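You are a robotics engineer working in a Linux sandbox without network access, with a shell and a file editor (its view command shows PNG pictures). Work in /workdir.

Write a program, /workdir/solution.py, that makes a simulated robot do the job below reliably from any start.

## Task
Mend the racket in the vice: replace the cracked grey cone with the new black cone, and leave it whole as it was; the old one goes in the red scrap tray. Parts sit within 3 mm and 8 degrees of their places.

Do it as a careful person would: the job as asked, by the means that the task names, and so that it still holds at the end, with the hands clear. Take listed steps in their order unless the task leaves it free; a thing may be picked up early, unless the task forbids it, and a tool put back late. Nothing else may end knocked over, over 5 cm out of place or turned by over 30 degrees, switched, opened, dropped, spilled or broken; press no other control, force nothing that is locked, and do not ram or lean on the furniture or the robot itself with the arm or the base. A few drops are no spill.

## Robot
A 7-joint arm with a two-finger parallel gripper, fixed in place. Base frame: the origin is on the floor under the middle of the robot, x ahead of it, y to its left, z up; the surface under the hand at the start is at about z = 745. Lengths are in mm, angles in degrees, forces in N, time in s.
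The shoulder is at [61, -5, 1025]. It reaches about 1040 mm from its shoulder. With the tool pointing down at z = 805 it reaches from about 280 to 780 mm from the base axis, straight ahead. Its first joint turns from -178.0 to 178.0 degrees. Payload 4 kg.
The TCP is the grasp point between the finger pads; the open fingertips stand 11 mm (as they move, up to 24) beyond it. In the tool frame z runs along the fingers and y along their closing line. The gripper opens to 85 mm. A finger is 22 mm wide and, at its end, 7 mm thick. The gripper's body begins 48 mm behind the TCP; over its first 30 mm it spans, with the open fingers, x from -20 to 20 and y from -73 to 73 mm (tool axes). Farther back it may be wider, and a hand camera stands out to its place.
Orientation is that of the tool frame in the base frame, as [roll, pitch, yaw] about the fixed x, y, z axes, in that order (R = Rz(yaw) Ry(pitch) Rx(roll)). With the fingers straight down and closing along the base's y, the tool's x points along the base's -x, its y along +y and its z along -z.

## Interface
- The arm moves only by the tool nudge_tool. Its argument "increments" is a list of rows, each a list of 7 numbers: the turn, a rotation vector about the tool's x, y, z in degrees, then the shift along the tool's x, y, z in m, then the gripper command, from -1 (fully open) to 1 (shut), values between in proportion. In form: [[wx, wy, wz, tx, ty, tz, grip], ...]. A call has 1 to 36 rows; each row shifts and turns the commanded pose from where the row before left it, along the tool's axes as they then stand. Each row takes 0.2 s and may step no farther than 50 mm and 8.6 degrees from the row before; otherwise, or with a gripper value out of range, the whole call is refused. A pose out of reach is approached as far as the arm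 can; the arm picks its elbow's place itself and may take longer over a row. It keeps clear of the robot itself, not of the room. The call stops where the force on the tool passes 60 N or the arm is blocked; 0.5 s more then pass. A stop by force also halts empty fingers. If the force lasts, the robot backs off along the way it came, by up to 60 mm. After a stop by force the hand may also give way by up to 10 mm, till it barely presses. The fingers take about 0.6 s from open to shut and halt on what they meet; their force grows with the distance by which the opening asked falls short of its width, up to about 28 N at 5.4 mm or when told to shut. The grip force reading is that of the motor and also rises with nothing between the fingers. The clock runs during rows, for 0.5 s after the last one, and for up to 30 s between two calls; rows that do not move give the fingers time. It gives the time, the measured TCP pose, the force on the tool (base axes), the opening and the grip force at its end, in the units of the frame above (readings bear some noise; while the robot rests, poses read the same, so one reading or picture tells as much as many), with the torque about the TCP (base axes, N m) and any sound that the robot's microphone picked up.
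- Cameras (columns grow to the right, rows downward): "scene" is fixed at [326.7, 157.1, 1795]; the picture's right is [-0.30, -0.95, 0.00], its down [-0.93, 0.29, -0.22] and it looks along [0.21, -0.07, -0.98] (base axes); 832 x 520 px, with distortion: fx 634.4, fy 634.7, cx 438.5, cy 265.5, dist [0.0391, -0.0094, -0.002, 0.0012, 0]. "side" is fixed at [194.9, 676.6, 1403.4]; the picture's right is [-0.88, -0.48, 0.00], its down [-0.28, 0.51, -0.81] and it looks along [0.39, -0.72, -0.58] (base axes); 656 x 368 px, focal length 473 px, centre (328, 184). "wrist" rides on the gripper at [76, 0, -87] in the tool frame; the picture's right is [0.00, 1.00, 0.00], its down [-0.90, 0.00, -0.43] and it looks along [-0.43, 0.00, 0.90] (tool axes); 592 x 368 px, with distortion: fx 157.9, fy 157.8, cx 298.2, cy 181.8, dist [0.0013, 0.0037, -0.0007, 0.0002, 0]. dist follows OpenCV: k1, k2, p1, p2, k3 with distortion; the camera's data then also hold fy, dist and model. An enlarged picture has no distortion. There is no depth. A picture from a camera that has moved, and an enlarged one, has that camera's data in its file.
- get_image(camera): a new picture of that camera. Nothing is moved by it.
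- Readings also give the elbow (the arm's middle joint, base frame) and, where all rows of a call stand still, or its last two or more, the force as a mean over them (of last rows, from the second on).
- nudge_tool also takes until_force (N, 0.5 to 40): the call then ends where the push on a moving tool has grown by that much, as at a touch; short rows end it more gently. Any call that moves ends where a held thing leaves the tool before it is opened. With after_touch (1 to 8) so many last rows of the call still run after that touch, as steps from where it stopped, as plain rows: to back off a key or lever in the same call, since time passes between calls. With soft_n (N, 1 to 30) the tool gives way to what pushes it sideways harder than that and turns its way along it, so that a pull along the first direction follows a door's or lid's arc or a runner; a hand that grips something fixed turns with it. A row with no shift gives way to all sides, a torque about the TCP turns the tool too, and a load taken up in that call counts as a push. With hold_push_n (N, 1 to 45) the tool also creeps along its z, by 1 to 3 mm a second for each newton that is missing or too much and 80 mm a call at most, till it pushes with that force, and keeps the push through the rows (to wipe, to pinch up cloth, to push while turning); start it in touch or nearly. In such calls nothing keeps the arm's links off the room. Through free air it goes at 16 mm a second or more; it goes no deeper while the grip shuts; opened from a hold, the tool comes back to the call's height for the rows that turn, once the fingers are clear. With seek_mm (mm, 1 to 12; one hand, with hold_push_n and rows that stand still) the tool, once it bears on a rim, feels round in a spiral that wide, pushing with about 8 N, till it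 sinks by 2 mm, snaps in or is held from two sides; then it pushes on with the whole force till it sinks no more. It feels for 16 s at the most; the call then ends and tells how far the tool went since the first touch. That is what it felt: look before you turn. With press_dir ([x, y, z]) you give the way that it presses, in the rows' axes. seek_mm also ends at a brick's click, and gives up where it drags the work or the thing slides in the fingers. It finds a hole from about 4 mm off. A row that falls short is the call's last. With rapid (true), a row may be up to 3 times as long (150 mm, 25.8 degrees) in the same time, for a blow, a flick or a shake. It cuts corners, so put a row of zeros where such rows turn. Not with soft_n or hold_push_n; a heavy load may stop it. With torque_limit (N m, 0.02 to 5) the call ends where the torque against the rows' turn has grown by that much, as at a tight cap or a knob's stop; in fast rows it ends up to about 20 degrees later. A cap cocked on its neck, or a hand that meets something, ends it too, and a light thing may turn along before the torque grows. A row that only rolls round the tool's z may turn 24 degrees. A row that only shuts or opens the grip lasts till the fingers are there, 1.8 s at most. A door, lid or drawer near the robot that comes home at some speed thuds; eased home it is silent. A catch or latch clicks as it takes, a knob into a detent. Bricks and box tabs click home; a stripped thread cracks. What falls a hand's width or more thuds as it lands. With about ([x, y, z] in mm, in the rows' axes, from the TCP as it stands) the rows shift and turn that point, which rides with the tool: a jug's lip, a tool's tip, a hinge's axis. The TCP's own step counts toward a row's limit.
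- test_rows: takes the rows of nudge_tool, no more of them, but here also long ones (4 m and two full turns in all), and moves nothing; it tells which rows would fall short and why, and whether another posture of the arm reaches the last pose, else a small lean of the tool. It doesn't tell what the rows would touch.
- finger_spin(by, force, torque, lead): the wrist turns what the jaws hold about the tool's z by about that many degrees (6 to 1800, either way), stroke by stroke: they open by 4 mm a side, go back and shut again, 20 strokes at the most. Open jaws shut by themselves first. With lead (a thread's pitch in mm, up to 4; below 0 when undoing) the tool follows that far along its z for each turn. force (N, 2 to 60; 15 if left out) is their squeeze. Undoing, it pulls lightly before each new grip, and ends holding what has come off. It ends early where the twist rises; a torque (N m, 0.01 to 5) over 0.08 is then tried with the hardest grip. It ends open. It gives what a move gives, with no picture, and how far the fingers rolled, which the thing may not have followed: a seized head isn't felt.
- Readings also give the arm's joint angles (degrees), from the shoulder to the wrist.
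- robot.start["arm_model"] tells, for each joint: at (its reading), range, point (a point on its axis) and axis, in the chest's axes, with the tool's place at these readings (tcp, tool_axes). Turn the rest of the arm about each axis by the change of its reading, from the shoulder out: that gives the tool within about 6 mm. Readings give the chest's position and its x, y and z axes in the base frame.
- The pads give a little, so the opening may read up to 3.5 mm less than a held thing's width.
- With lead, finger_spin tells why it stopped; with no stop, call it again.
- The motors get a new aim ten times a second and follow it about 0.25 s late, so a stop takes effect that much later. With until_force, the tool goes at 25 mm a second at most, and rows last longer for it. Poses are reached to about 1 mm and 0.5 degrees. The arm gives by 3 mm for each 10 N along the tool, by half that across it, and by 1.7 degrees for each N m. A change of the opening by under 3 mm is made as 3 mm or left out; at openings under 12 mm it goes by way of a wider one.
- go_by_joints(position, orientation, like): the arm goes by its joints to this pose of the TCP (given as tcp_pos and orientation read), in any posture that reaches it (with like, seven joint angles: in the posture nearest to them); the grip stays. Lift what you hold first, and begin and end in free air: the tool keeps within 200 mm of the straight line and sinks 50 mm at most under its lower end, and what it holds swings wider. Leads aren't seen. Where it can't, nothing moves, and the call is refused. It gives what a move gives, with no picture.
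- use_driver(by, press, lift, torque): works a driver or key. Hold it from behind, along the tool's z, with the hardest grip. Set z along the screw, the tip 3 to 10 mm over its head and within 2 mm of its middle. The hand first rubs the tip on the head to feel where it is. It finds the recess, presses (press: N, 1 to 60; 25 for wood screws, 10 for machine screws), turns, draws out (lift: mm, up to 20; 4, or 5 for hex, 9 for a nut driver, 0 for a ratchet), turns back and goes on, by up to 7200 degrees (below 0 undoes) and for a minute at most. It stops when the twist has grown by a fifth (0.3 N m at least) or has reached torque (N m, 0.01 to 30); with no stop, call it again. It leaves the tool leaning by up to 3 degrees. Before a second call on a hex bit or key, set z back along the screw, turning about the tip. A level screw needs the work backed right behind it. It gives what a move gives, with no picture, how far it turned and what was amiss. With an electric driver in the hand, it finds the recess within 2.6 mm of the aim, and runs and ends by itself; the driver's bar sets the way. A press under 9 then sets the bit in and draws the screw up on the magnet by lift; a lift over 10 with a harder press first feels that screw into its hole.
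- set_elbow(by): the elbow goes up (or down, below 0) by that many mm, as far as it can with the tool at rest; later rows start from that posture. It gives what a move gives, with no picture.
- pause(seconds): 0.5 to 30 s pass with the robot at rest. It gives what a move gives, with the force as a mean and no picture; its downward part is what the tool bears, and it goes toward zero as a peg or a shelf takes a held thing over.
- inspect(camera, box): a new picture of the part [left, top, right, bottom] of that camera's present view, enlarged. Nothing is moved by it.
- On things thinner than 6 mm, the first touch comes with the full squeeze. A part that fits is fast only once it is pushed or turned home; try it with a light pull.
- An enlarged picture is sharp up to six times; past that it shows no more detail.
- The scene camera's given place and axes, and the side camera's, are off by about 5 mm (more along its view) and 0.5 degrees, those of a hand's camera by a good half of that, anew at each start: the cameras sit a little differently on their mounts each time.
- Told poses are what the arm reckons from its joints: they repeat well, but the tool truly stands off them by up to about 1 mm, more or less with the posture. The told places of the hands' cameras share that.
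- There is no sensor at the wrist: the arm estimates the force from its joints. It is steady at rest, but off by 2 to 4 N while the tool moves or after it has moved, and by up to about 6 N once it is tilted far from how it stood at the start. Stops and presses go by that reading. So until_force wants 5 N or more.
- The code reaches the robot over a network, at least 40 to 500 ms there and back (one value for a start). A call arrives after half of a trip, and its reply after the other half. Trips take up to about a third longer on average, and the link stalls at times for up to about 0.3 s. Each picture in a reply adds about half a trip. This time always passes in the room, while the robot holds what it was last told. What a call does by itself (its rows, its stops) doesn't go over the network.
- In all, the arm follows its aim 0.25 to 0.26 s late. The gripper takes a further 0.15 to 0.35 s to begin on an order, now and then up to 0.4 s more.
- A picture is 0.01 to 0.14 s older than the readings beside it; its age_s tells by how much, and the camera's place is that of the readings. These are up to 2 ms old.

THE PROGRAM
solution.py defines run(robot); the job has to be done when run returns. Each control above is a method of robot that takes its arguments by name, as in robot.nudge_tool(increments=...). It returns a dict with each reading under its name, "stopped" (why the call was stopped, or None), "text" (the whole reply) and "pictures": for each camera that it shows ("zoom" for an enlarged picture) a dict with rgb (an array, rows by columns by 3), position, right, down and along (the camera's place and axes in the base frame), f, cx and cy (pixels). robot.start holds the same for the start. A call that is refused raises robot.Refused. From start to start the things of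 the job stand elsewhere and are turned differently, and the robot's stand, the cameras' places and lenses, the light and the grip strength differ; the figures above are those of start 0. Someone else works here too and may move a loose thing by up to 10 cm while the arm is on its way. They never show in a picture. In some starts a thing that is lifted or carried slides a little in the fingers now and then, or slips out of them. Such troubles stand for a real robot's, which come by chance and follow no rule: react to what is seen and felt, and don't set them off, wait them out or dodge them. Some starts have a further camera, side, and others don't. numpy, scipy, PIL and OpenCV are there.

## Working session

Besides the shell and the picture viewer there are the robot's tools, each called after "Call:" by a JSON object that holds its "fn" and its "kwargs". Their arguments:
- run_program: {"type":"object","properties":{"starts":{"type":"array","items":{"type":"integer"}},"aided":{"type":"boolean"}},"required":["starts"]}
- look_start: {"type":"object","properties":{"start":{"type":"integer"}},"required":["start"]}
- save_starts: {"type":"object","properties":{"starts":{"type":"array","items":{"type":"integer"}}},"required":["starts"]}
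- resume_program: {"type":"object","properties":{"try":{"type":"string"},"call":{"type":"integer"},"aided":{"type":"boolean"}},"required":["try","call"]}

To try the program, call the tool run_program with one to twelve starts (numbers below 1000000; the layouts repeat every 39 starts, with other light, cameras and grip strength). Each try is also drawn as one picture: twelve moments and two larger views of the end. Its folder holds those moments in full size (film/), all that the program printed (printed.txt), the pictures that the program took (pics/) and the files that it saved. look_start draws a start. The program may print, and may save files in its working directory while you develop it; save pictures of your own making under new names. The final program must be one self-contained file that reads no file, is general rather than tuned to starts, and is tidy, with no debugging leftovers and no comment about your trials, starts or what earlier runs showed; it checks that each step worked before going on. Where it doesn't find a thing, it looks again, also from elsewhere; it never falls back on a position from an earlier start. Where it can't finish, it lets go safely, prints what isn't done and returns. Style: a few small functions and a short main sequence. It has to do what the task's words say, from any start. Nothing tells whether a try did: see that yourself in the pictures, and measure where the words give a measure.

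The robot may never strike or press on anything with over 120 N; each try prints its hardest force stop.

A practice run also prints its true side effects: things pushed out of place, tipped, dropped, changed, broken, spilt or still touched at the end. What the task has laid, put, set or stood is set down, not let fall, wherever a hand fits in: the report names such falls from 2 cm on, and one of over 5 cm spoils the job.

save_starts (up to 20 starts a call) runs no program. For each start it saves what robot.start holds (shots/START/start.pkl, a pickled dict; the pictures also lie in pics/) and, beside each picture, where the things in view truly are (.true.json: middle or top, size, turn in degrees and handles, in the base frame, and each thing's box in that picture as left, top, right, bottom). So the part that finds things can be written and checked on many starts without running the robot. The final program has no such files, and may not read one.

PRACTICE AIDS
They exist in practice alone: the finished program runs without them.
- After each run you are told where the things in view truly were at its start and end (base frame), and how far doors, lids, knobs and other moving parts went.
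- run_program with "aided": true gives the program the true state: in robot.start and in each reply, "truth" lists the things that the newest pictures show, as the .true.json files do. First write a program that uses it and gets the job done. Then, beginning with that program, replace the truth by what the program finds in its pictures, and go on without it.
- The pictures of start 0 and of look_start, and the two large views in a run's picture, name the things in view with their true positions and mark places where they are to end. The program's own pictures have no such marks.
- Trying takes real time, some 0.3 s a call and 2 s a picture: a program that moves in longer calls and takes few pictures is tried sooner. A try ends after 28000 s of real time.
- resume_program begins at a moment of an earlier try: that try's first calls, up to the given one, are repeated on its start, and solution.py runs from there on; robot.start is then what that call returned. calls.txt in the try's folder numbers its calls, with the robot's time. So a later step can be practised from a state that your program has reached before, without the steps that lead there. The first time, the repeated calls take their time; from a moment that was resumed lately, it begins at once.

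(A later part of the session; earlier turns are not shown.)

```bash
cd /workdir && sed -n 420,1030p core.py
```

```text
        self.aim, self.jaws, self.snapped = self.tool, -1.0, False
        self.camera = View(robot.start['pictures']['wrist'])
        self.to_camera = self.tool
        self.eye_error = np.zeros(3)

    @property
    def tool(self):
        return shift(*self.reading['tcp_pos']) @ turn('xyz', *self.reading['orientation'])

    @property
    def opening(self):
        return self.reading['opening']

    @property
    def wrist_flipped(self):
        return self.reading['joint angles'][5] < 0

    def swing(self, goal):
        """Go by joints into a posture that leaves the wrist room both ways."""
        x, y, z, yaw, pitch, roll = coordinates(goal).tolist()
        base = float(bearing(origin(goal) - SHOULDER))
        self.reading = self.robot.go_by_joints(position=[x, y, z], orientation=[roll + 180, pitch, yaw],
                                               like=[base, 35, 0, 75, 0, 70, yaw - base])
        self.aim = goal

    def move(self, goal, step=30, **guard):
        """Go straight to goal; False if the move was stopped on its way."""
        rows = [[*row, self.jaws] for row in increments(between(self.aim, goal, step))]
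        for first in range(0, len(rows), 36):
            self.reading = self.robot.nudge_tool(increments=rows[first:first + 36], **guard)
            self.snapped |= 'snap' in self.reading['text']
            stopped = bool(self.reading['stopped']) or 'out of reach' in self.reading['text']
            if stopped:
                goal = min(between(self.aim, goal, 0.5), key=lambda pose: apart(pose, self.tool))
                break
        # Rows add up from the robot's last aim, which is not told: keep the estimate of it from drifting.
        trust = 1.0 if apart(goal, self.tool) > 3.5 else 0.15
        if stopped or norm(self.reading['wrist_force']) < 4:
            goal = tool_at(*coordinates(goal) + trust * (coordinates(self.tool) - coordinates(goal)))
        self.aim = goal
        return not stopped

    def set_jaws(self, opening):
        self.jaws = float(np.clip(1 - 2 * opening / 85, -1, 1))
        self.reading = self.robot.nudge_tool(increments=[[0.0] * 6 + [self.jaws]] * 2)

    def pixel(self, place):
        """Where the hand's camera shows a place, and how many pixels a millimetre takes there."""
        seen = self.to_camera @ inv(self.tool) @ shift(*place)
        return self.camera.project([(0, 0, 0)], seen)[0], self.camera.focal / norm(origin(seen - self.camera.pose))

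    def look(self, place=None, radius=60):
        """Picture of the whole view, or enlarged to show that radius around a place."""
        half = middle = np.array(self.camera.rgb.shape[1::-1]) / 2
        if place is not None:
            pixel, scale = self.pixel(place)
            size, half = 2 * half, half * np.clip(radius * scale / half[1], 1 / 6, 1)
            middle = np.clip([pixel.real, pixel.imag], half, size - half)
        reply = self.robot.inspect(camera='wrist', box=np.r_[middle - half, middle + half].astype(int).tolist())
        return View(reply['pictures']['zoom'], self.eye_error)


# ---------------------------------------------------------------- the bench

def roomiest(options, room, enough):
    """The first option with enough room, or else the one with the most; and its room."""
    best = None, -np.inf
    for option in options:
        best = max(best, (option, room(option)), key=lambda pair: pair[1])
        if best[1] >= enough:
            break
    return best


class Bench:
    """Where things are believed to be, and what room they leave for the hand."""

    def __init__(self):
        self.shaft = self.tray = None
        self.where = {}
        self.blocked = []

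    def side(self):
        """The sign of the robot's side in the shaft's frame."""
        return np.sign(inv(self.shaft)[1, 3])

    def along(self, x, y=0.0, z=0.0):
        """A pose in the shaft's frame, with y counted toward the robot."""
        return self.shaft @ shift(x, y * self.side(), z)

    def heading(self):
        return bearing(self.shaft[:3, 0])

    def middle(self, part):
        return origin(self.where[part] @ part.middle)

    def on_shaft(self, part):
        x, y, z = origin(inv(self.shaft) @ self.where[part])
        return x < TIP and np.hypot(y, z) < 12

    def in_tray(self, place):
        if self.tray is None:
            return False
        x, y, _ = apply(inv(self.tray), place[None])[0]
        return abs(x) < TRAY_LENGTH / 2 and abs(y) < TRAY_WIDTH / 2

    def ground(self, place):
        return np.r_[place[:2], TABLE + TRAY_FLOOR * self.in_tray(place)]

    def things(self, without=None, walls=TRAY_WALLS):
        """Poses and boxes of the fixture, the parts and the tray's walls."""
        found = [(self.shaft, box) for box in FIXTURE]
        found += [(pose, part.box) for part, pose in self.where.items() if part is not without]
        return found + [(self.tray, wall) for wall in walls if self.tray is not None]

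    def leaflet(self):
        """Boxes that step back like the leaflet, as near behind racket and tray as it could stand."""
        back = origin(self.along(0, -1) - self.shaft)
        rim = [] if self.tray is None else (apply(self.tray, TRAY_OUTLINE[0]) - origin(self.shaft)) @ back
        foot = max([55, *rim]) + 5
        return [(self.along(100, -foot - rise / 2 - 100, rise - 25), [(-500, 500), (-100, 100), (-35, 35)])
                for rise in (0, 70, 140, 210)]

    def room(self, points, without=None):
        """The least gap that points leave to the obstacles when they come down from above."""
        if self.shaft is None:
            return np.inf
        gaps = []
        for pose, box in self.things(without) + self.leaflet():
            low, high = np.transpose(box)
            level = apply(pose, (low + high)[None] / 2)[0, 2]
            local = apply(inv(pose), np.maximum(points, (-np.inf, -np.inf, level)))
            gaps.append(np.maximum(low - local, local - high).max(axis=1).min())
        return min(gaps)

    def room_to_hold(self, part, pose, grip):
        tool = pose @ grip.tool
        if not (reachable(tool) and reachable(shift(z=80) @ tool)) or any(apart(tool, b) < 15 for b in self.blocked):
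            return -np.inf
        hand = apply(tool, hand_points(grip.width + SPREAD))
        if hand[:, 2].min() < TABLE - 8:
            return -np.inf
        return self.room(np.vstack([hand, apply(pose, part.outline[0, ::4])]), part)

    def table_spots(self):
        """Spots on the table before the shaft's end, the nearest first."""
        offsets = sorted(product(range(-90, 200, 35), range(100, 290, 35)), key=norm)
        return [shift(*self.ground(origin(self.along(TIP + x, y)))) @ turn('Z', self.heading()) for x, y in offsets]

    def tray_spots(self):
        """Spots in the tray, the most central first."""
        offsets = sorted(product(range(-32, 33, 8), range(-24, 25, 8)), key=norm)
        return [shift(*origin(self.tray @ shift(x, y, TRAY_FLOOR))) @ turn('Z', self.heading() + swing)
                for x, y in offsets for swing in sorted(range(-180, 180, 18), key=abs)]

    def best_spot(self, part, grip, spots, enough):
        """The pose in which to set a part down with this grip, and the room there."""
        poses = [spot @ grip.stance for spot in spots]
        return roomiest(poses, lambda pose: self.room_to_hold(part, pose, grip), enough)

    def best_roll(self, part, grip):
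        """Of the eight poses that are alike for the part, the one that suits this grip; and its room."""
        poses = [self.where[part] @ turn('X', 45 * k) for k in range(8)]
        return roomiest(poses, lambda pose: self.room_to_hold(part, pose, grip), np.inf)

    def strays(self, view, without):
        """Places at which the picture shows edges that nothing known accounts for."""
        busy = np.uint8(norm(view.hide(self.things(without)).edges([1]), axis=2) > 0.35)
        blobs = view.blobs(cv2.morphologyEx(busy, cv2.MORPH_CLOSE, np.ones((7, 7))), TABLE + 12)
        return [place for place, area in blobs if 250 < area < 8000 and self.room(place[None], without) > -8]


# ---------------------------------------------------------------- the job

class Job:
    """The steps of the repair. Each raises Mishap where it finds that it has not worked."""

    def __init__(self, robot):
        self.arm, self.bench = Arm(robot), Bench()
        self.held = self.grip = None
        self.seated = set()
        self.exits = []
        self.rebuilt, self.misfits = False, {}

    # Moving

    def move(self, goal, step=30, **guard):
        arrived = self.arm.move(goal, step, **guard)
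        if self.held:
            part = self.held
            self.bench.where[part] = self.arm.tool @ inv(self.grip.tool)
            if self.arm.opening < self.grip.width - 6:
                self.held = None
                raise Mishap(f'the {part.name} slipped out of the fingers')
        return arrived

    def place(self, pose, step=30, **guard):
        """Move the held part to a pose."""
        return self.move(pose @ self.grip.tool, step, **guard)

    def travel(self, goal):
        """Go by the lowest route that clears the things on the way and stays within reach."""
        body = hand_points(self.arm.opening)
        if self.held:
            body = np.vstack([body, apply(inv(self.grip.tool), self.held.outline[0, ::4])])

        def room(route):
            poses = [pose for leg in zip(route, route[1:]) for pose in between(*leg, 20)]
            sweep = np.vstack([apply(pose, body) for pose in poses])
            gap = min(self.bench.room(sweep, self.held), sweep[:, 2].min() - TABLE - TRAY_RIM)
            return gap if all(map(reachable, poses)) else min(gap, 4)

        for waypoint in roomiest(routes(self.arm.aim, goal), room, 10)[0] + [goal]:
            if apart(waypoint, self.arm.aim) > 1.5 and not (self.move(waypoint) or self.move(waypoint, 10)):
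                raise Mishap('the arm could not go where it should')

    def hover(self, place, heading):
        """Take the camera over a place, if possible looking toward heading; whether there is room for it."""
        poses = [drawn_in(pointing_down(place + (0, 0, height), way), back) @ shift(-10)
                 for way in (heading, self.bench.heading(), 150) for back in (0, 40, 80, 130) for height in (85, 120)]
        body = hand_points(self.arm.opening)
        pose, room = roomiest(filter(reachable, poses), lambda pose: self.bench.room(apply(pose, body), self.held), 15)
        if room > 5:
            self.travel(pose)
        return room > 5

    # Finding

    def survey(self):
        """Pictures of the table from one high place after another."""
        for lookout in LOOKOUTS:
            self.travel(lookout)
            yield self.arm.look()

    def calibrate(self):
        """Learn where the camera truly sits from a picture of the open fingers over bare table."""
        for x, y in ((60, 130), (120, 200), (0, 200)):
            self.travel(pointing_down(origin(self.bench.along(TIP + x, y, 150)), self.bench.heading(), 0))
            view = self.arm.look(origin(self.arm.tool), 55)
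            fingers, score = fit([view], FINGER_OUTLINE, self.arm.tool, [10, 10, 12, 0, 0, 1.2])
            if score > 2 * GOOD_FIT:
                self.arm.eye_error += view.pose[:3, :3].T @ origin(self.arm.tool - fingers)
                return
        raise Mishap('the fingers could not be made out in the picture')

    def view_racket(self):
        views = []
        for x, y in ((60, 0), (140, 50), (TIP, 0)):
            self.travel(pointing_down(origin(self.bench.along(x + 10, y, 90)), self.bench.heading()))
            views.append(self.arm.look(origin(self.bench.along(x - 20)), 75))
        return views

    def find_racket(self):
        self.arm.set_jaws(85)
        self.arm.swing(LOOKOUTS[0])
        for view in self.survey():
            guess = guess_shaft(view)
            if guess is None:
                continue
            self.believe_shaft(guess)
            self.calibrate()
            views = self.view_racket()
            shaft, score = fit(views, RACKET_OUTLINE, guess @ shift(130), [20, 15, 6, 0, 0, 8], shift(-130), (6, 3, 1))
            shaft, score = fit(views, RACKET_OUTLINE, shaft @ shift(130), [8, 2, 4, 0, 0, 1.5], shift(-130), (2, 1))
            if score > GOOD_FIT:
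                self.seated = {OLD_CONE, *GRIP_PARTS}
                return self.believe_shaft(shaft)
        raise Mishap('the racket was not found')

    def believe_shaft(self, shaft):
        self.bench.shaft = shaft
        self.bench.where = {part: shaft @ shift(part.seat) for part in [OLD_CONE] + GRIP_PARTS}

    def see_tray(self, place):
        """Fit the tray's rim around the red patch that is nearest to a place."""
        view = self.arm.look(place, 170)
        patches = [spot for spot, area in view.blobs(view.colours()['red'], TABLE + 15) if area > 800]
        if not patches:
            return False
        spot = min(patches, key=lambda spot: norm(spot - place))
        tray, score = fit_resting(view, TRAY_OUTLINE, TRAY_RESTS, np.r_[spot[:2], TABLE], 40)
        if score > GOOD_FIT:
            self.bench.tray = tray
        return score > GOOD_FIT

    def find_tray(self):
        for view in self.survey():
            if any(self.see_tray(place) for place, area in view.blobs(view.colours()['red'], TABLE + 15)[:2]):
                return
        raise Mishap('the scrap tray was not found')

    def check_tray(self):
        """Look at the tray from close by, since it may have been moved."""
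        place = origin(self.bench.tray)
        if not (self.hover(place + (0, 0, 40), self.bench.heading()) and self.see_tray(place)):
            self.find_tray()

    def see_part(self, part, place):
        """Best fit of a part that rests near a place, and its score."""
        view = self.arm.look(place, 50 + part.length / 2).hide(self.bench.things(part, TRAY_RIMS))
        pose, score = fit_resting(view, part.outline, part.rests, self.bench.ground(place), 18 + part.length / 6)
        if part in self.bench.where and part.profile is not CONE_PROFILE:
            pose = max(pose, pose @ part.flip, key=lambda either: either[:3, 0] @ self.bench.where[part][:3, 0])
        return pose, score

    def see_on_shaft(self, part, x, slide):
        """Where along the shaft a part is, within slide of x, and how far it is turned; None if it is not there."""
        rear = part.outline[:, part.outline[0, :, 0] >= part.length - 45]
        focus = origin(self.bench.along(x + rear[0, :, 0].mean()))
        self.hover(focus, self.bench.heading())
        view = self.arm.look(focus, 45)
        pose, score = fit([view], rear, self.bench.along(x), [slide, 2, 1.5, 23, 0, 0], blurs=(3, 2, 1))
        pose = inv(self.bench.shaft) @ pose
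        return (pose[0, 3], bearing(pose[1:3, 1])) if score > 0.7 * GOOD_FIT else None

    def confirm(self, part):
        """Look closely where the part is believed to be; whether it is there or near by."""
        believed = self.bench.where[part]
        if self.bench.on_shaft(part):
            seen = self.see_on_shaft(part, max(origin(inv(self.bench.shaft) @ believed)[0], part.seat), 12)
            if seen:
                self.bench.where[part] = self.bench.along(seen[0]) @ turn('X', np.clip(seen[1], -12, 12))
                return True
        place = self.bench.ground(self.bench.middle(part)) + (0, 0, part.width / 2)
        for swing in (0, 90, -90):
            if self.hover(place, bearing(believed[:3, 0]) + swing):
                pose, score = self.see_part(part, place)
                if score > GOOD_FIT:
                    self.bench.where[part] = pose
                    return True
        return False

    def locate(self, part):
        if part in self.seated or part in self.bench.where and self.confirm(part):
            return
        for view in self.survey():
            view.open[int(self.arm.pixel(origin(self.arm.tool @ shift(12, 0, 26)))[0].imag):] = 0
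            sightings = [self.see_part(part, place) for place in self.bench.strays(view, part)[:8]]
            pose, score = max(sightings, key=lambda found: found[1], default=(None, 0))
            if score > GOOD_FIT:
                self.bench.where[part] = pose
                if self.confirm(part):
                    return
        raise Mishap(f'the {part.name} was not found')

    # Handling

    def descend(self, tool, force, slack):
        """Come down to a tool pose from above, stopping at a touch. A pose that fails is not chosen again."""
        self.bench.blocked.append(tool)
        self.travel(shift(z=45) @ tool)
        for limit in (force, force + 4):
            self.move(tool, 5, until_force=limit)
            if norm(origin(self.arm.tool - tool)) < slack:
                del self.bench.blocked[-1]
                return
        raise Mishap('the hand met something on its way down')

    def pick(self, part, pose, grip):
        self.arm.set_jaws(grip.width + SPREAD)
        self.descend(pose @ grip.tool, 10, 5)
        self.seated.discard(part)
        self.arm.set_jaws(0)
        if abs(self.arm.opening - grip.width) > 3:
            raise Mishap(f'the fingers missed the {part.name}')
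        self.held, self.grip = part, grip

    def release(self):
        self.arm.set_jaws(min(self.arm.opening + SPREAD, 85))
        self.held = None
        self.move(shift(z=45) @ self.arm.aim, 15)
        if self.arm.wrist_flipped:
            with suppress(Mishap):
                self.travel(LOOKOUTS[0])
            self.arm.swing(LOOKOUTS[0])

    def measure_grip(self):
        """See how the held part sits in the fingers, as it may have slid."""
        part, tool = self.held, self.arm.tool
        pivot = tool @ shift(z=12)
        local = inv(pivot) @ tool @ inv(self.grip.tool)
        view = self.arm.look(origin(pivot @ local @ shift(5)), 42)
        pose, score = fit([view], part.outline, pivot, [10, 1.2, 10, 0, 14, 0], local, (2, 1))
        if score > GOOD_FIT * 0.8:
            grip = inv(pose) @ tool
            self.grip = self.grip._replace(tool=shift(y=-grip[1, 3]) @ grip)
            self.bench.where[part] = pose
        return score > GOOD_FIT * 0.8

    def draw_off(self, part, grip):
        """Take a part off the shaft; where it comes off tells exactly where the shaft's tip is."""
        pose = self.bench.where[part]
        self.pick(part, pose, grip)
        if part is CAP:
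            self.place(pose @ shift(10), 1)
        elif origin(inv(self.bench.shaft) @ pose)[0] < TIP - 8:
            self.place(self.bench.along(TIP - 8), 10)
        at_tip = self.arm.tool
        if not self.place(self.bench.along(TIP + STANDOFF), 6):
            raise Mishap(f'the {part.name} would not come off')
        if self.measure_grip():
            self.exits.append(origin(inv(self.bench.shaft) @ at_tip @ inv(self.grip.tool))[1:])

    def take(self, part, spots):
        """Get a part into the hand, by a grip with which it can be laid on one of the spots."""
        def room_there(grip):
            return self.bench.best_spot(part, grip, spots, 5)[1]

        def room(grip):
            here = self.bench.best_roll(part, grip)[1]
            return min(here, room_there(grip)) if here > -10 else here

        if self.bench.on_shaft(part):
            return self.draw_off(part, roomiest([part.grip, part.upright_grip], room_there, 5)[0])
        if self.bench.in_tray(self.bench.middle(part)):
            self.check_tray()
        grip, gap = roomiest(part.grips, room, 5)
        if gap < -10:
            raise Mishap(f'the {part.name} lies where the hand cannot take it')
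        self.pick(part, self.bench.best_roll(part, grip)[0], grip)

    def lay(self, spots, enough):
        """Set the held part down on the best of the spots, and let go."""
        part = self.held
        spot, room = self.bench.best_spot(part, self.grip, spots, enough)
        if room < 0:
            raise Mishap(f'there is no room to lay the {part.name} down')
        self.descend(shift(z=-1) @ spot @ self.grip.tool, 8, 12)
        self.bench.where[part] = spot
        self.release()

    def make_handy(self, part):
        """Lay a part over till it can be taken by the grip for the shaft; its pose for that grip."""
        for needed in (4, 4, 0):
            pose, room = self.bench.best_roll(part, part.grip)
            if room >= needed:
                return pose
            self.take(part, self.bench.table_spots())
            self.lay(self.bench.table_spots(), 25)
            self.locate(part)
        raise Mishap(f'the {part.name} lies awkwardly')

    def enter(self):
        """Get the held part's bore over the shaft's tip, feeling around it if need be."""
        tip = self.bench.shaft @ shift(TIP, *np.median(self.exits or [(0, 0)], axis=0))
        self.travel(tip @ shift(STANDOFF + 10) @ self.grip.tool)
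        self.place(tip @ shift(STANDOFF), 5)
        for y, z in ((0, 0), (0, 0), (0, 2.5), (0, -2.5), (2.5, 0), (-2.5, 0)):
            self.measure_grip()
            self.place(tip @ shift(STANDOFF - 5, y, z), 3)
            self.place(tip @ shift(-16, y, z), 2, until_force=18)
            if origin(inv(tip) @ self.bench.where[self.held])[0] < -6:
                return tip @ shift(-TIP, y, z)
            self.place(tip @ shift(STANDOFF, y, z), 5)
        if self.held is CAP:
            # Its closed end may be in front: it is to be laid down the other way round.
            self.grip = self.grip._replace(tool=CAP.flip @ self.grip.tool)
        raise Mishap(f'the {self.held.name} would not go onto the shaft')

    def snap_home(self, line):
        """Push the held cap along a line till it snaps in."""
        self.arm.snapped = False
        for force in (30, 40, 40):
            self.place(line @ shift(CAP.seat - force), 2, until_force=force)
            if self.arm.snapped:
                return
        raise Mishap('the butt cap would not snap in')

    def slide_home(self, line):
        """Push the held part along a line till it bears on its seat."""
        part = self.held
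        self.place(line @ shift(part.seat + 8), 6, until_force=25)
        for beyond in (6, 10, 14):
            self.place(line @ shift(part.seat - beyond), 2, until_force=30)
            if origin(inv(line) @ self.bench.where[part])[0] < part.seat + 2.5:
                return self.settle(line @ shift(part.seat - 2))
        raise Mishap(f'the {part.name} would not go home')

    def settle(self, seat):
        """Rest the held part on one side of its bore, turned a little against the way it rolls from there."""
        for y, z in ((-2, -1), (0, -4)):
            aside = origin(self.bench.along(0, y, z) - self.bench.shaft)
            self.place(shift(*aside) @ seat @ turn('X', -3 * self.bench.side()), 2)

    def let_go(self):
        """Leave what is held on the shaft or on the table, and take the hand up."""
        for _ in range(3):
            if self.held and not self.bench.on_shaft(self.held):
                with suppress(Mishap):
                    return self.lay(self.bench.table_spots(), 25)
        if self.held and not self.bench.on_shaft(self.held):
            self.arm.move(shift(z=TABLE - self.arm.aim[2, 3]) @ self.arm.aim, 5, until_force=8)
        self.release()

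    # Steps

    def park(self, part):
        self.locate(part)
        if self.bench.on_shaft(part):
            self.draw_off(part, part.grip)
            self.lay(self.bench.table_spots(), 25)
            self.locate(part)

    def scrap(self, part):
        self.locate(part)
        if self.bench.on_shaft(part) or not self.bench.in_tray(self.bench.middle(part)):
            self.take(part, self.bench.tray_spots())
            self.check_tray()
            self.lay(self.bench.tray_spots(), 12)
            self.check_tray()
            self.locate(part)
        if not self.bench.in_tray(self.bench.middle(part)):
            raise Mishap(f'the {part.name} is not in the tray')

    def mount(self, part):
        self.locate(part)
        if self.bench.on_shaft(part):
            self.pick(part, self.bench.where[part], part.grip)
            line = self.bench.shaft
        else:
            self.pick(part, self.make_handy(part), part.grip)
            line = self.enter()
        (self.snap_home if part is CAP else self.slide_home)(line)
        self.release()
        self.bench.where[part] = self.bench.along(part.seat)
        self.seated.add(part)

    def misfit(self, part):
        """How far a part is from its seat, and how far it has rolled."""
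        x, roll = self.see_on_shaft(part, part.seat, 6) or (np.inf, 0)
        return abs(x - part.seat), roll

    def square(self, part):
        """Seat a part anew till its flats stay level."""
        for _ in range(TRIES):
            self.arm.robot.pause(seconds=8)
            gap, roll = self.misfit(part)
            if gap < 5 and abs(roll) < 4:
                return
            self.seated.discard(part)
            self.mount(part)

    def inspect(self):
        """Check the whole grip; the steps that put right what is amiss."""
        self.arm.robot.pause(seconds=20)
        self.misfits = {part: self.misfit(part) for part in [NEW_CONE] + GRIP_PARTS}
        loose = list(dropwhile(lambda part: self.misfits[part][0] <= 3, self.misfits))
        if loose and not self.rebuilt:
            self.rebuilt = True
            self.seated -= set(loose)
            return self.stripping(loose) + self.building(loose)

    def report(self):
        for part, (gap, roll) in self.misfits.items():
            if gap > 3:
                print(f'Not done: the {part.name} is not on its seat.')
            elif abs(roll) > 8:
                print(f'The {part.name} is on its seat, but has rolled by {abs(roll):.0f} degrees.')
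        if all(gap <= 3 for gap, _ in self.misfits.values()):
            print('The racket is together with the new cone, and the old one is in the tray.')

    def stripping(self, parts):
        return [(self.park, part) for part in reversed(parts)]

    def building(self, parts):
        return [(step, part) for part in parts for step in (self.mount, self.square)][:-1] + [(self.inspect,)]

    def persist(self, step, *parts):
        """Do a step, and do it again from a fresh look where it goes wrong; any steps that it calls for."""
        for tries_left in reversed(range(TRIES)):
            try:
                return step(*parts) or []
            except (Mishap, self.arm.robot.Refused) as mishap:
                print(f'{step.__name__}: {mishap}')
                self.let_go()
                if not tries_left:
                    raise


def run(robot):
    job = Job(robot)
    steps = [(job.find_racket,), (job.find_tray,), (job.locate, NEW_CONE)]
    steps += job.stripping(GRIP_PARTS) + [(job.scrap, OLD_CONE)] + job.building([NEW_CONE] + GRIP_PARTS)
    try:
        while steps:
            steps[:1] = job.persist(*steps[0])
        job.report()
    except (Mishap, robot.Refused) as reason:
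        print(f'Stopped: {reason}. Not done:',
              ', '.join(' '.join([step.__name__] + [part.name for part in parts]) for step, *parts in steps))
```

```bash
cd /workdir && cat exp_level5.py dev.py devx.py inj_drop.py
```

```text
# ---- fingertip levelling experiment
Job.square=lambda self,part: None
TOUCH={NEW_CONE:28,COLLAR:7,HANDLE:65,RING:5}
def level(self,part,roll,depth=1.0):
    b=self.bench
    hand=b.shaft@turn('X',-12*b.side())@pointing_down((0,0,0),0,-20); hand[:3,3]=0
    corners=np.array([(x,y,finger_reach(0)) for x in(-10,10) for y in(-7,7)])
    corner=min(apply(hand,corners),key=lambda c:c[2])
    def at(y,z,x=0): return shift(*origin(b.shaft@shift(part.seat+TOUCH[part]+x,y,part.width/2+z))-corner)@hand
    way=np.radians(roll)*part.width/2
    R=inv(b.shaft)[:3,:3]
    self.arm.set_jaws(0)
    self.travel(at(-way,12))
    self.move(at(-way,2),3); pa=self.arm.tool
    self.move(at(-way,-depth),1); p0=self.arm.tool; e0=origin(p0-at(-way,0))
    y=0
    for k in range(3):
        self.move(at(y,-depth),0.7); p1=self.arm.tool
        err=way-(R@origin(p1-p0))[1]
        if abs(err)<0.2: break
        y+=err
    self.move(at(y,-depth,-2.5),1); p2=self.arm.tool
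    self.move(at(y,12,-6),20)
    log('  level',part.name,roll,'press',R@origin(p0-pa),'drag',R@origin(p1-p0),k,'clamp',R@origin(p2-p1),'touch z',e0[2])
    return (R@origin(p1-p0))[1],e0[2]
def rolls(self,p,n=3):
    q=np.array([(self.see_on_shaft(p,p.seat,6) or (0,99))[1] for _ in range(n)]); return q
def fmt(q): return '%.0f'%q.mean() if np.ptp(q)<1 else '%.0f..%.0f'%(q.min(),q.max())
def inspect(self):
    parts=[NEW_CONE,COLLAR,HANDLE,RING]
    def all_(tag=''):
        m={p:rolls(self,p,3) for p in parts}
        _bi.print(tag,'['+' | '.join(fmt(m[p]) for p in parts)+']'); return m
    all_('t0')
    for rnd in range(3):
        for p in parts:
            q=rolls(self,p); _bi.print(p.name.split()[-1],fmt(q),end=' ')
            for k in range(3):
                if abs(q).max()<(0 if rnd==k==0 else 5.5): break
                d,z=level(self,p,(q.min()+q.max())/2); self.arm.set_jaws(60); q=rolls(self,p)
                _bi.print('> %s'%fmt(q),end=' ')
        self.arm.robot.pause(seconds=20)
        m=all_('->')
        if max(abs(q).max() for q in m.values())<6.5: break
Job.inspect=inspect
Job.report=lambda self:None


# ======== development wrapper ========
import pickle as _pk, builtins as _bi, traceback as _tb, time as _tm
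np.set_printoptions(precision=1,suppress=True,linewidth=200)
_LOG=open('log.txt','w')
def log(*a):
    _LOG.write(' '.join(str(x) for x in a)+'\n'); _LOG.flush()
def print(*a):
    log('PRINT',*a); _bi.print(*a)
_N=[0]; _J=[None]; _calls=[0]
def _caller(k=2):
    import sys
    f=sys._getframe(k); out=[]
    while f and len(out)<3:
        n=f.f_code.co_name
        if n not in('move','place','_w','_move','<listcomp>','<genexpr>','persist'): out.append(n)
        f=f.f_back
    return '<'.join(out)
_om=Arm.move
def _move(self,goal,step=30,**g):
    r=_om(self,goal,step,**g); t=self.reading
    ex=[l for l in t['text'].split('\n') if not l.startswith(('clock','tcp_pos','orient','wrist_f','ft_t','opening','gripper_f','joint','elbow','chest','mean f'))]
    log(f"  mv {_caller():28s} t={t['clock']:.0f} c={coordinates(self.tool)} e={origin(self.tool-goal)} F={t['wrist_force']} op={t['opening']} j6,7={t['joint angles'][5:]}",(t['stopped'] or '')[:90],[e for e in ex if e!=t['stopped']] or '')
    return r
Arm.move=_move
_oj=Arm.set_jaws
def _jaws(self,o):
    _oj(self,o); log(f"  jaws {o:.0f} -> {self.opening} gf={self.reading['gripper_force']} F={self.reading['wrist_force']}")
Arm.set_jaws=_jaws
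_ov=View.__init__
def _vi(self,picture,eye_error=np.zeros(3)):
    _ov(self,picture,eye_error); self.raw=picture; self.err=np.array(eye_error); self.name='start'
View.__init__=_vi
_ol=Arm.look
def _look(self,*a,**k):
    v=_ol(self,*a,**k); _N[0]+=1; v.name='%03d_%s'%(_N[0],_caller().split('<')[0])
    cv2.imwrite(v.name+'.png',v.raw['rgb'][...,::-1]); b=_J[0].bench
    _pk.dump(dict(pic={k:x for k,x in v.raw.items() if k!='rgb'},tool=self.tool,err=v.err,args=a,shaft=b.shaft,tray=b.tray,where={p.name:m for p,m in b.where.items()}),open(v.name+'.pkl','wb'))
    log('  look',v.name); return v
Arm.look=_look
_of=fit; _depth=[0]
def _desc(m): return f"{origin(m)} h={bearing(m[:3,0]):.1f} p={np.degrees(np.arcsin(np.clip(m[2,0],-1,1))):.1f}"
def fit(views,model,pivot,span,local=np.eye(4),*a,**k):
    m,s=_of(views,model,pivot,span,local,*a,**k)
    if not _depth[0]: log(f'  fit {_caller():28s} {_desc(m)} score={s:.2f} d={origin(inv(pivot@local)@m)}')
    return m,s
_or=fit_resting
def fit_resting(view,*a):
    _depth[0]=1; m,s=_or(view,*a); _depth[0]=0
    log(f'  rest {_caller():28s} {_desc(m)} score={s:.2f}'); return m,s
_op=Job.persist
def _persist(self,step,*parts):
    log('==',step.__name__,*[p.name for p in parts],'cpu %.0f'%_tm.process_time()); return _op(self,step,*parts)
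Job.persist=_persist
_oi=Job.__init__
def _ji(self,robot):
    _oi(self,robot); _J[0]=self
Job.__init__=_ji
_ob=Bench.best_spot
def _bs(self,part,grip,spots,enough):
    m,r=_ob(self,part,grip,spots,enough)
    if m is not None: log(f'  spot {_caller():28s} {_desc(m)} room={r:.1f}')
    return m,r
Bench.best_spot=_bs
_obr=Bench.best_roll
def _br(self,part,grip):
    m,r=_obr(self,part,grip)
    if m is not None: log(f'  roll {_caller():28s} {_desc(m)} room={r:.1f}')
    return m,r
Bench.best_roll=_br
_run=run
def run(robot):
    try: _run(robot)
    except Exception:
        log(_tb.format_exc()); raise
    finally:
        log('exits',np.array(_J[0].exits).round(1).tolist(),'cpu %.0f'%_tm.process_time())

def misfit(self,part):
    x,r=self.see_on_shaft(part, part.seat, 6) or (np.inf, 0); g=x-part.seat
    _bi.print('%.1f/%.0f'%(g,r),end=' '); log('  misfit',part.name,'%.1f %.1f'%(g,r)); return abs(g),r
Job.misfit=misfit
_osq=Job.square
def square(self,part):
    _bi.print(part.name.split()[-1],end=' '); _osq(self,part)
Job.square=square
_oin=Job.inspect
def inspect(self):
    _bi.print('[',end=''); r=_oin(self); _bi.print(']',end=' '); return r
Job.inspect=inspect

# ---- injected drops
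_rng=[None]; _left=[3]
_m2=Arm.move
def _mv_inj(self,goal,step=30,**g):
    j=_J[0]
    if _rng[0] is None: _rng[0]=np.random.default_rng(int(abs(self.robot.start['tcp_pos'][0]*1000+self.robot.start['tcp_pos'][1]*77))+SEED)
    r=_rng[0]
    if j and j.held and _left[0] and not j.bench.on_shaft(j.held) and self.opening>5 and r.random()<1/16:
        _left[0]-=1
        path=between(self.aim,goal,2); mid=path[r.integers(len(path))]
        _m2(self,mid,step,**g)
        h=origin(self.tool@inv(j.grip.tool)@j.held.middle)
        print('INJECT drop',j.held.name,h.round())
        self.set_jaws(min(85,self.opening+14)); self.set_jaws(0)
    return _m2(self,goal,step,**g)
Arm.move=_mv_inj
SEED=1
Job.square=lambda self,part: None
```

```bash
cd /workdir && for d in runs/046_*; do echo $d; cat $d/printed.txt; ls -l --time-style=full-iso $d/log.txt | awk '{print $7}'; tail -1 $d/calls.txt; done; for d in runs/045_*; do ls -l --time-style=full-iso $d/log.txt | awk '{print $7}'; done; ls exp_*; grep -h "  level" runs/046_start1000/log.txt | head -30
```

```text
runs/046_start1000
t0 [4 | 6 | 3 | -4]
cone 4 > -2 collar 3..7 > -3..1 handle 4 > 0 ring -5 > 0..6 > -9..-4 > -9..-4 -> [-2 | -1 | 1 | -9]
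cone -2 collar -2 handle 1 ring -9 > 3..5 -> [5 | 6 | 8 | 3..5]
cone 6 > -4 collar 6 > -11..-5 > -10..-5 > -5..-0 handle 12 > 7..11 > 7..11 > 5..7 ring 2..5 -> [-11 | -12 | 6..10 | 3]
23:44:57.908978532
491 654.9 s inspect
runs/046_start1005
t0 [-4 | 8 | -4..-2 | -4..1]
cone -3 > -1 collar 8 > -2..1 handle -6 > 1..3 ring -0 > -1..3 -> [-2 | -6 | 7..8 | -4..2]
cone -2 collar -6 > 6 > -10..-8 > 2..4 handle 12 > 2 ring -1 -> [-1 | 3..6 | 2 | 0]
23:43:47.588975170
381 590.8 s inspect
runs/046_start1007
t0 [-7 | -17 | -5 | -0..2]
cone -7..-5 > 2 collar -12 > -5..5 handle -7..-5 > -8..-2 > -0 ring 2..7 > -6..0 > -6..1 > -2..5 -> [2 | 1 | -0 | -5..5]
23:42:47.992972321
332 510.5 s inspect
runs/046_start1010
t0 [-1 | -3 | -4 | -1..5]
cone -1 > 3 collar -3 > 1..7 > 0..3 handle -2..2 > -0 ring 4 > -2..5 -> [6 | 7 | 5 | 0..5]
cone 6 > 1 collar 4..6 > -8..-3 > -5..2 handle -5..1 ring 0..7 > -3..1 -> [1 | -5 | -4 | -4..-0]
23:43:23.232974005
398 550.2 s inspect
23:33:33.204557740
23:33:50.980946648
exp_bore.py
exp_level.py
exp_level2.py
exp_level3.py
exp_level4.py
exp_level5.py
  level new cone 4.091281620985549 press [ 0.2 -0.4 -2.5] drag [-0.   0.7  0.1] 0 clamp [-0.8  0.5  0. ] touch z -0.5167651020115045
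  level collar 4.9490290675785005 press [-0.1 -0.3 -1.9] drag [0.1 1.2 0.2] 1 clamp [-0.4 -0.   0. ] touch z -0.71676510201155
  level handle 3.700163121830406 press [ 0.2 -0.6 -1.9] drag [-0.1  0.8  0.5] 1 clamp [-0.2 -0.  -0.1] touch z -0.6167651020115272
  level balance ring -4.702150092821745 press [ 0.  -0.6 -1.7] drag [ 0.4 -1.3 -0.4] 2 clamp [-1.9 -0.2 -0.3] touch z -0.11676510201152723
  level balance ring 2.924924203893793 press [ 0.  -0.7 -2.3] drag [0.3 0.5 0.2] 0 clamp [-0.9  0.5  0.2] touch z -0.5167651020115045
  level balance ring -6.379388527959306 press [-0.2 -0.5 -1. ] drag [ 0.4 -1.6 -0.5] 2 clamp [-0.4  0.7  0.3] touch z 0.08323489798840455
  level balance ring -8.781390430354426 press [ 0.3 -0.3 -1.6] drag [-0.4 -2.3 -0.4] 2 clamp [-2.2  0.4 -0.3] touch z -0.016765102011504496
  level new cone 5.539329965900308 press [ 0.2 -0.6 -1.8] drag [-0.   1.2  0.2] 0 clamp [-1.2  0.2  0. ] touch z -0.6167651020115272
  level collar 5.6932002063672424 press [ 0.1 -0.2 -2.8] drag [-0.1  1.2  0.3] 0 clamp [-1.1  0.7 -0.2] touch z -0.5167651020115045
  level collar -8.039035980340843 press [ 0.3 -0.3 -1.6] drag [-0.2 -1.8 -0.4] 0 clamp [-0.9  0.6 -0.2] touch z 0.1832348979884273
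  level collar -7.953098039243185 press [ 0.  -0.4 -1.4] drag [ 0.3 -1.9 -0.5] 0 clamp [-1.1  0.7  0.2] touch z -0.016765102011504496
  level handle 11.5514790872198 press [-0.1  0.1 -2.6] drag [-0.1  2.6  0.3] 2 clamp [-2.2 -0.1 -0.1] touch z -1.0167651020115045
  level handle 8.842412768558189 press [ 0.1 -0.2 -2.5] drag [-0.7  2.1  0.7] 0 clamp [-2.2 -0.1 -0.1] touch z -1.1167651020115272
  level handle 8.971719149158783 press [ 0.1 -0.1 -3.1] drag [-0.3  2.1  0.9] 1 clamp [-0.5  0.5  0. ] touch z -1.21676510201155
```

```bash
cd /workdir && for d in runs/040_*; do echo $d $(grep -o '\[.*\]' $d/printed.txt | tail -1); done; for f in exp_level*.py; do echo "--- $f"; head -3 $f; done
```

```text
runs/040_start1000 [-0.7/-4 -0.3/-12 -0.6/5 -1.0/5 -0.3/-0 ]
runs/040_start1001 [0.2/-5 -0.3/8 -1.4/-5 -1.8/10 -1.1/-1 ]
runs/040_start1002 [-0.5/-12 -0.3/-5 -0.7/8 -0.9/-3 0.0/0 ]
runs/040_start1003 [-0.4/-7 -0.9/1 0.0/-2 -1.1/-3 -0.3/-0 ]
runs/040_start1004 [-0.6/-15 -0.6/-10 -1.0/-8 -0.5/7 -0.0/-1 ]
runs/040_start1005 [-0.6/-12 -0.5/4 -0.5/-3 -1.2/-1 -0.5/1 ]
runs/040_start1006 [-0.5/-18 -0.3/-6 0.3/2 -1.1/1 -0.3/-1 ]
runs/040_start1007 [-0.3/-4 -0.5/3 -0.7/-9 -0.7/11 0.1/-1 ]
runs/040_start1008 [-0.6/-9 0.3/-9 -1.0/-6 -0.5/3 -0.2/-0 ]
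runs/040_start1009 [-0.3/-9 -0.5/-1 -0.8/-4 -1.5/2 -0.6/-1 ]
runs/040_start1010 [-0.6/-13 0.4/-10 -0.9/-10 -0.1/9 -0.4/-1 ]
runs/040_start1011 [-0.9/-4 -0.4/6 -0.5/-1 -2.0/9 -0.5/-2 ]
--- exp_level.py

# ---- fingertip levelling experiment
Job.square=lambda self,part: None
--- exp_level2.py

# ---- fingertip levelling experiment
Job.square=lambda self,part: None
--- exp_level3.py

# ---- fingertip levelling experiment
Job.square=lambda self,part: None
--- exp_level4.py

# ---- fingertip levelling experiment
Job.square=lambda self,part: None
--- exp_level5.py

# ---- fingertip levelling experiment
Job.square=lambda self,part: None
```

```bash
cd /workdir && for f in exp_level.py exp_level2.py exp_level3.py exp_level4.py; do echo "--- $f"; sed -n 4,24p $f; done; for d in runs/04[1-4]_*; do echo $d; cut -c1-260 $d/printed.txt | head -6; done
```

```text
--- exp_level.py
TOUCH={NEW_CONE:30,COLLAR:7,HANDLE:65,RING:4.5}
def level(self,part,roll,depth=1.5):
    b=self.bench
    hand=b.shaft@turn('X',-18*b.side())@pointing_down((0,0,0),0,-18); hand[:3,3]=0
    corners=np.array([(x,y,finger_reach(0)) for x in(-10,10) for y in(-7,7)])
    corner=min(apply(hand,corners),key=lambda c:c[2])
    way=np.radians(roll-2*np.sign(roll))*part.width/2
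    def at(y,z): return shift(*origin(b.shaft@shift(part.seat+TOUCH[part],y,part.width/2+z))-corner)@hand
    self.arm.set_jaws(0)
    self.travel(at(-way/2,12))
    self.move(at(-way/2,3),3)
    self.move(at(-way/2,-depth),1); p0=self.arm.tool; f=self.arm.reading['wrist_force'][2]
    if SHOT[0]>0:
        SHOT[0]-=1; self.arm.look(origin(b.shaft@shift(part.seat+TOUCH[part],0,10)),40)
    self.move(at(way/2,-depth),0.7); p1=self.arm.tool
    self.move(at(way/2,12),2)
    return way,(inv(b.shaft)[:3,:3]@origin(p1-p0))[1],f
SHOT=[4]
def inspect(self):
    parts=[NEW_CONE,COLLAR,HANDLE,RING]
    def all_():
--- exp_level2.py
TOUCH={NEW_CONE:30,COLLAR:7,HANDLE:65,RING:4.5}
def level(self,part,roll,depth=1.5):
    b=self.bench
    hand=b.shaft@turn('X',-18*b.side())@pointing_down((0,0,0),0,-18); hand[:3,3]=0
    corners=np.array([(x,y,finger_reach(0)) for x in(-10,10) for y in(-7,7)])
    corner=min(apply(hand,corners),key=lambda c:c[2])
    way=np.radians(roll-2*np.sign(roll))*part.width/2
    def at(y,z): return shift(*origin(b.shaft@shift(part.seat+TOUCH[part],y,part.width/2+z))-corner)@hand
    self.arm.set_jaws(0)
    self.travel(at(-way/2,12))
    self.move(at(-way/2,3),3)
    self.move(at(-way/2,-depth),1); p0=self.arm.tool; f=self.arm.reading['wrist_force'][2]
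    if SHOT[0]>0:
        SHOT[0]-=1; self.arm.look(origin(b.shaft@shift(part.seat+TOUCH[part],0,10)),40)
    self.move(at(way/2,-depth),0.7); p1=self.arm.tool
    self.move(at(way/2,12),2)
    return way,(inv(b.shaft)[:3,:3]@origin(p1-p0))[1],f
SHOT=[4]
def rolls(self,p,n=5):
    return np.array([(self.see_on_shaft(p,p.seat,6) or (0,99))[1] for _ in range(n)])
def inspect(self):
--- exp_level3.py
TOUCH={NEW_CONE:28,COLLAR:7,HANDLE:65,RING:5}
def level(self,part,roll,over,depth=1.5):
    b=self.bench
    hand=b.shaft@turn('X',-24*b.side())@pointing_down((0,0,0),0,-28); hand[:3,3]=0
    corners=np.array([(x,y,finger_reach(0)) for x in(-10,10) for y in(-7,7)])
    corner=min(apply(hand,corners),key=lambda c:c[2])
    def at(angle,z,up=0): return shift(*origin(b.shaft@shift(part.seat+TOUCH[part],0,up)@turn('X',angle)@shift(z=part.width/2+z))-corner)@hand
    sweep=-np.sign(roll)*(over+1.4*abs(roll))
    self.arm.set_jaws(0)
    self.travel(at(0,12))
    self.move(at(0,3),3)
    self.move(at(0,-depth),1); p0=self.arm.tool
    self.move(at(sweep,-depth),0.5); p1=self.arm.tool
    if SHOT[0]>0:
        SHOT[0]-=1; self.arm.look(origin(b.shaft@shift(part.seat+TOUCH[part],0,10)),40)
    self.move(at(sweep,-depth,5),0.07)
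    self.move(at(sweep,-depth,15),3)
    return (inv(b.shaft)[:3,:3]@origin(p1-p0))[1]
SHOT=[4]
def rolls(self,p,n=4):
    return np.array([(self.see_on_shaft(p,p.seat,6) or (0,99))[1] for _ in range(n)])
--- exp_level4.py
TOUCH={NEW_CONE:28,COLLAR:7,HANDLE:65,RING:5}
def level(self,part,roll,depth=1.2):
    b=self.bench
    hand=b.shaft@turn('X',-12*b.side())@pointing_down((0,0,0),0,-20); hand[:3,3]=0
    corners=np.array([(x,y,finger_reach(0)) for x in(-10,10) for y in(-7,7)])
    corner=min(apply(hand,corners),key=lambda c:c[2])
    def at(y,z): return shift(*origin(b.shaft@shift(part.seat+TOUCH[part],y,part.width/2+z))-corner)@hand
    way=np.radians(roll+1.5*np.sign(roll))*part.width/2
    self.arm.set_jaws(0)
    self.travel(at(-way,12))
    self.move(at(-way,3),3); pa=self.arm.tool
    self.move(at(-way,-depth),1); p0=self.arm.tool; e0=origin(p0-at(-way,0))
    self.move(at(0,-depth),0.5); p1=self.arm.tool
    self.move(at(0,2),0.06); p2=self.arm.tool
    self.move(at(0,15),3)
    R=inv(b.shaft)[:3,:3]
    log('  level',part.name,roll,'press',R@origin(p0-pa),'drag',R@origin(p1-p0),'lift',R@origin(p2-p1),'touch z',e0[2])
    return (R@origin(p1-p0))[1],e0[2]
def rolls(self,p,n=3):
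    q=np.array([(self.see_on_shaft(p,p.seat,6) or (0,99))[1] for _ in range(n)]); return q
def fmt(q): return '%.0f'%q.mean() if np.ptp(q)<1 else '%.0f..%.0f'%(q.min(),q.max())
runs/041_start1000
[-3 9 6 5] collar 1.6/1.6 [-1 6 6 8] ring 1.2/0.5 [-1 6 3 -1] collar 0.9/1.2 [-1 6 3 -1] collar 1.0/0.6 [-1 1 7 -5] handle 1.1/0.8 [-1 1 6 -4] handle 0.8/1.1 [-1 0 5 -8] ring -1.2/-0.8 [-1 -1 7 -5] handle 1.1/1.1 [-1 -2 -2 -5] [-1 -2 1 -5] 
runs/041_start1002
[-3 -2 -3 3] [-3 -2 -3 7] 
runs/041_start1005
[-3 1 -2 -1] [-2 4 -2 4] 
runs/041_start1010
[-8 -5 -5 -4] cone -1.4/-1.2 [-7 3 -6 -4] cone -1.0/-0.5 [-6 -0 -12 -7] handle -2.1/-1.9 [-6 2 -4 -4] cone -0.8/-0.9 [-4 -0 -5 -5] handle -0.7/-0.5 [-4 -1 -0 -6] ring -0.8/-0.5 [-4 1 -7 -2] handle -1.0/-0.3 [-4 -1 -5 -3] [-4 -0 -5 -8] 
runs/042_start1000
t0 [-0..-0 | 7..8 | 5..5 | 1..7]
t60 [-0..-0 | 7..8 | 5..5 | 9..9]
cone -0.1/0.0 -> -4..-3; collar 1.8/1.5 -> -2..6; handle 1.2/1.1 -> -5..1; ring 1.9/0.9 -> 2..9; 
after [-5..-4 | 0..2 | -6..-1 | 5..11]
t60 [-5..-5 | 3..3 | -12..-9 | 9..10]
runs/042_start1004
t0 [-7..-5 | -7..-7 | -6..-5 | 1..6]
t60 [-7..-6 | -7..-7 | -6..-5 | 9..10]
cone -1.4/-1.1 -> -5..-5; collar -1.5/-1.6 -> -11..-5; handle -1.2/-0.6 -> -1..5; ring 2.0/1.3 -> 6..6; 
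after [-6..-6 | -13..-13 | -6..-6 | 6..6]
t60 [-6..-4 | -12..-12 | -6..-6 | 6..6]
runs/042_start1007
t0 [-2..-1 | -5..-5 | 9..9 | 5..9]
t60 [-2..-2 | -5..-5 | 9..9 | 12..12]
cone -0.4/0.0 -> -0..0; collar -1.2/-1.2 -> -10..-5; handle 2.0/1.3 -> 0..8; ring 2.5/1.3 -> -4..6; 
after [-0..0 | -12..-12 | 7..9 | -1..5]
t60 [0..0 | -12..-11 | 12..12 | 1..6]
runs/042_start1010
t0 [-7..-7 | -5..-5 | -6..-6 | 7..8]
t60 [-7..-7 | -5..-5 | -6..-6 | 8..8]
cone -1.5/-0.9 -> -4..-4; collar -1.1/-1.0 -> -12..-11; handle -1.4/-0.6 -> -5..0; ring 1.6/0.1 -> -0..7; 
after [-4..-4 | -12..-12 | -6..-2 | 1..7]
t60 [-4..-4 | -12..-12 | -10..-10 | 9..9]
runs/043_start1000
t0 [-2..-2 | -5..-5 | 1..1 | 0..3]
cone -2 o10 d-1.6: 8..8; o5 d2.7: -6..-4; o15 d-3.1: 11..11; o10 d5.8: -15..-15; 
collar 0 o10 d1.7: -12..-12; o5 d-3.5: 5..9; o15 d5.4: -12..-12; o10 d-6.1: 12..12; 
handle 13 o10 d5.6: -15..-14; o5 d-4.2: 5..5; o15 d4.1: -15..-15; o10 d-5.5: 4..4; 
ring 9 o10 d4.0: -7..-7; o5 d-2.0: 0..5; o15 d2.9: -14..-14; o10 d-5.0: 11..12; 
after [-16..-15 | 10..10 | 7..11 | 11..11]
runs/043_start1005
t0 [-7..-6 | -2..-2 | 1..1 | 8..11]
cone -7 o10 d-3.1: 7..7; o5 d2.4: -8..-8; o15 d-4.1: 10..10; o10 d5.4: -15..-15; 
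collar 13 o10 d5.8: -12..-12; o5 d-3.8: 1..6; o15 d4.8: 20..20; o10 d8.2: -13..-13; 
handle -15 o10 d-6.1: 9..9; o5 d4.2: -10..-9; o15 d-5.1: 11..11; o10 d5.3: -12..-12; 
ring 20 o10 d6.0: -15..-14; o5 d-4.4: -11..-6; o15 d-4.5: 12..13; o10 d5.2: -13..-13; 
after [-20..-20 | -23..22 | -17..-17 | -13..-13]
runs/043_start1007
t0 [3..3 | 13..13 | 11..11 | -1..5]
cone 3 o10 d2.6: -14..-14; o5 d-4.3: 6..6; o15 d3.7: -11..-11; o10 d-4.9: 10..10; 
collar 17 o10 d6.8: -15..-15; o5 d-5.5: -5..-5; o15 d-4.3: 12..12; o10 d6.6: -12..-11; 
handle 8 o10 d4.6: -14..-14; o5 d-4.0: 7..7; o15 d4.8: -16..-16; o10 d-5.8: 7..11; 
ring 22 o10 d7.0: -17..-17; o5 d-4.3: -5..-2; o15 d-3.1: 12..12; o10 d4.2: -10..-10; 
after [10..10 | -16..-15 | 11..11 | -11..-10]
runs/044_start1000
t0 [-4 | -5..1 | -5..-1 | 1..5]
cone -4 (-0.0 z0.1) -4 collar -5 (-1.5 z0.4) -6..0 (-0.8 z0.2) -5..1 handle -9 (-1.7 z0.7) -7..-5 (-1.0 z0.5) -10..-5 (-1.3 z0.7) -10..-5 ring 12 (2.4 z-0.7) -10..-7 (-1.1 z0.5) -7..-2 (-0.6 z0.6) -10..-4 -> [-8 | -12 | -13 | -11]
cone -8 (-3.1 z0.7) -4 collar -9 (-2.0 z0.7) -11..-6 (-2.7 z0.3) -5..-1 handle -7 (-1.7 z0.5) -9..-5 (-0.6 z0.7) -9..-8 (-1.5 z0.8) -12..-6 ring -7 (-1.3 z0.4) -11..-7 (-1.6 z0.7) -8..-4 (-0.7 z0.5) -9..-5 -> [-4 | -9 | -12 | -9]
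cone -4 collar -10 (-1.9 z0.3) -8..-3 (-1.1 z0.4) -5..2 handle -10 (-1.8 z0.4) -4..-1 ring -9 (-1.1 z0.4) -9..-4 (-0.6 z0.7) -10..-5 (-0.4 z0.8) -11..-7 -> [-4 | -5..-2 | -4..-3 | -9]
runs/044_start1005
t0 [-1 | 11 | 5 | 1..7]
cone -1 (0.0 z1.1) -5 (-1.7 z1.8) -7 (-1.4 z1.5) -4 collar 14 (4.2 z0.3) -5 handle 12 (1.9 z0.3) -4..1 ring 6 (0.7 z1.3) 2 -> [-6 | -12 | -0 | 2]
cone -7 (-2.1 z1.9) -4 collar -7 (-1.8 z1.8) -7..-4 (-1.9 z1.7) -7..-3 (-1.6 z1.7) -8..-5 handle 10 (1.6 z0.7) 0..6 (0.2 z1.2) 3 ring 1 -> [-6 | -11 | 3 | 1]
cone -6 (-0.8 z1.4) -6..-4 (-1.2 z1.9) -6 (-3.2 z2.0) -7 collar -12 (-2.5 z1.8) -6..-4 (-1.7 z1.5) 6 (1.4 z0.9) -6 handle 10 (0.8 z0.7) 7 (0.2 z1.0) -2 ring 6 (1.0 z1.0) -9 (-1.7 z2.0) 0..2 -> [-11 | -12 | -5 | 1]
runs/044_start1007
t0 [-18 | -2 | 2 | 1..8]
cone -18 (-3.8 z0.5) -8 (-2.1 z0.5) -5 collar -2..0 (-0.2 z0.1) -9 (-2.7 z0.7) -7..-6 (-1.9 z0.5) -8..-5 handle 6 (1.0 z-0.5) 2..6 (1.1 z-0.2) -1..6 (0.3 z0.4) -0..5 ring 9 (2.5 z-0.4) -11..-8 (-2.5 z0.7) -10..-5 (-2.6 z0.4) 0..3 -> [-7 | -12 | -0..5 | 0]
cone -7 (-0.9 z0.3) -5 collar -12 (-2.8 z0.6) -10..-5 (-2.1 z0.3) -6..-1 (-0.4 z0.1) -8..-1 handle 5 ring 1 -> [-5 | -10..-8 | 5 | 1]
cone -6..-5 (-0.7 z0.3) -5 collar -11 (-2.2 z0.6) -10..-7 (-2.1 z0.5) -10..-6 (-1.2 z0.6) -10..-6 handle 5 ring 1 -> [-3 | -11 | 5 | 1]
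runs/044_start1010
t0 [-3 | 1 | -7 | -4..-2]
cone -3 (-0.9 z0.2) -5..-4 collar -0 (0.3 z0.3) -7..-2 (-0.8 z0.6) -11..-6 (-2.0 z0.6) -2..2 handle -8 (-1.9 z0.6) -8..-1 (-0.8 z0.5) -5..1 ring -6..-4 (-1.8 z0.6) -5..-0 -> [-7 | -1..1 | -8..-5 | -2]
cone -7 (-1.5 z0.6) -4 collar 1 handle -12..-8 (-2.2 z0.7) -8..-1 (-0.7 z0.5) -7..-0 (-0.8 z0.4) -0 ring 3 -> [-4 | 1 | -0 | 3]
```

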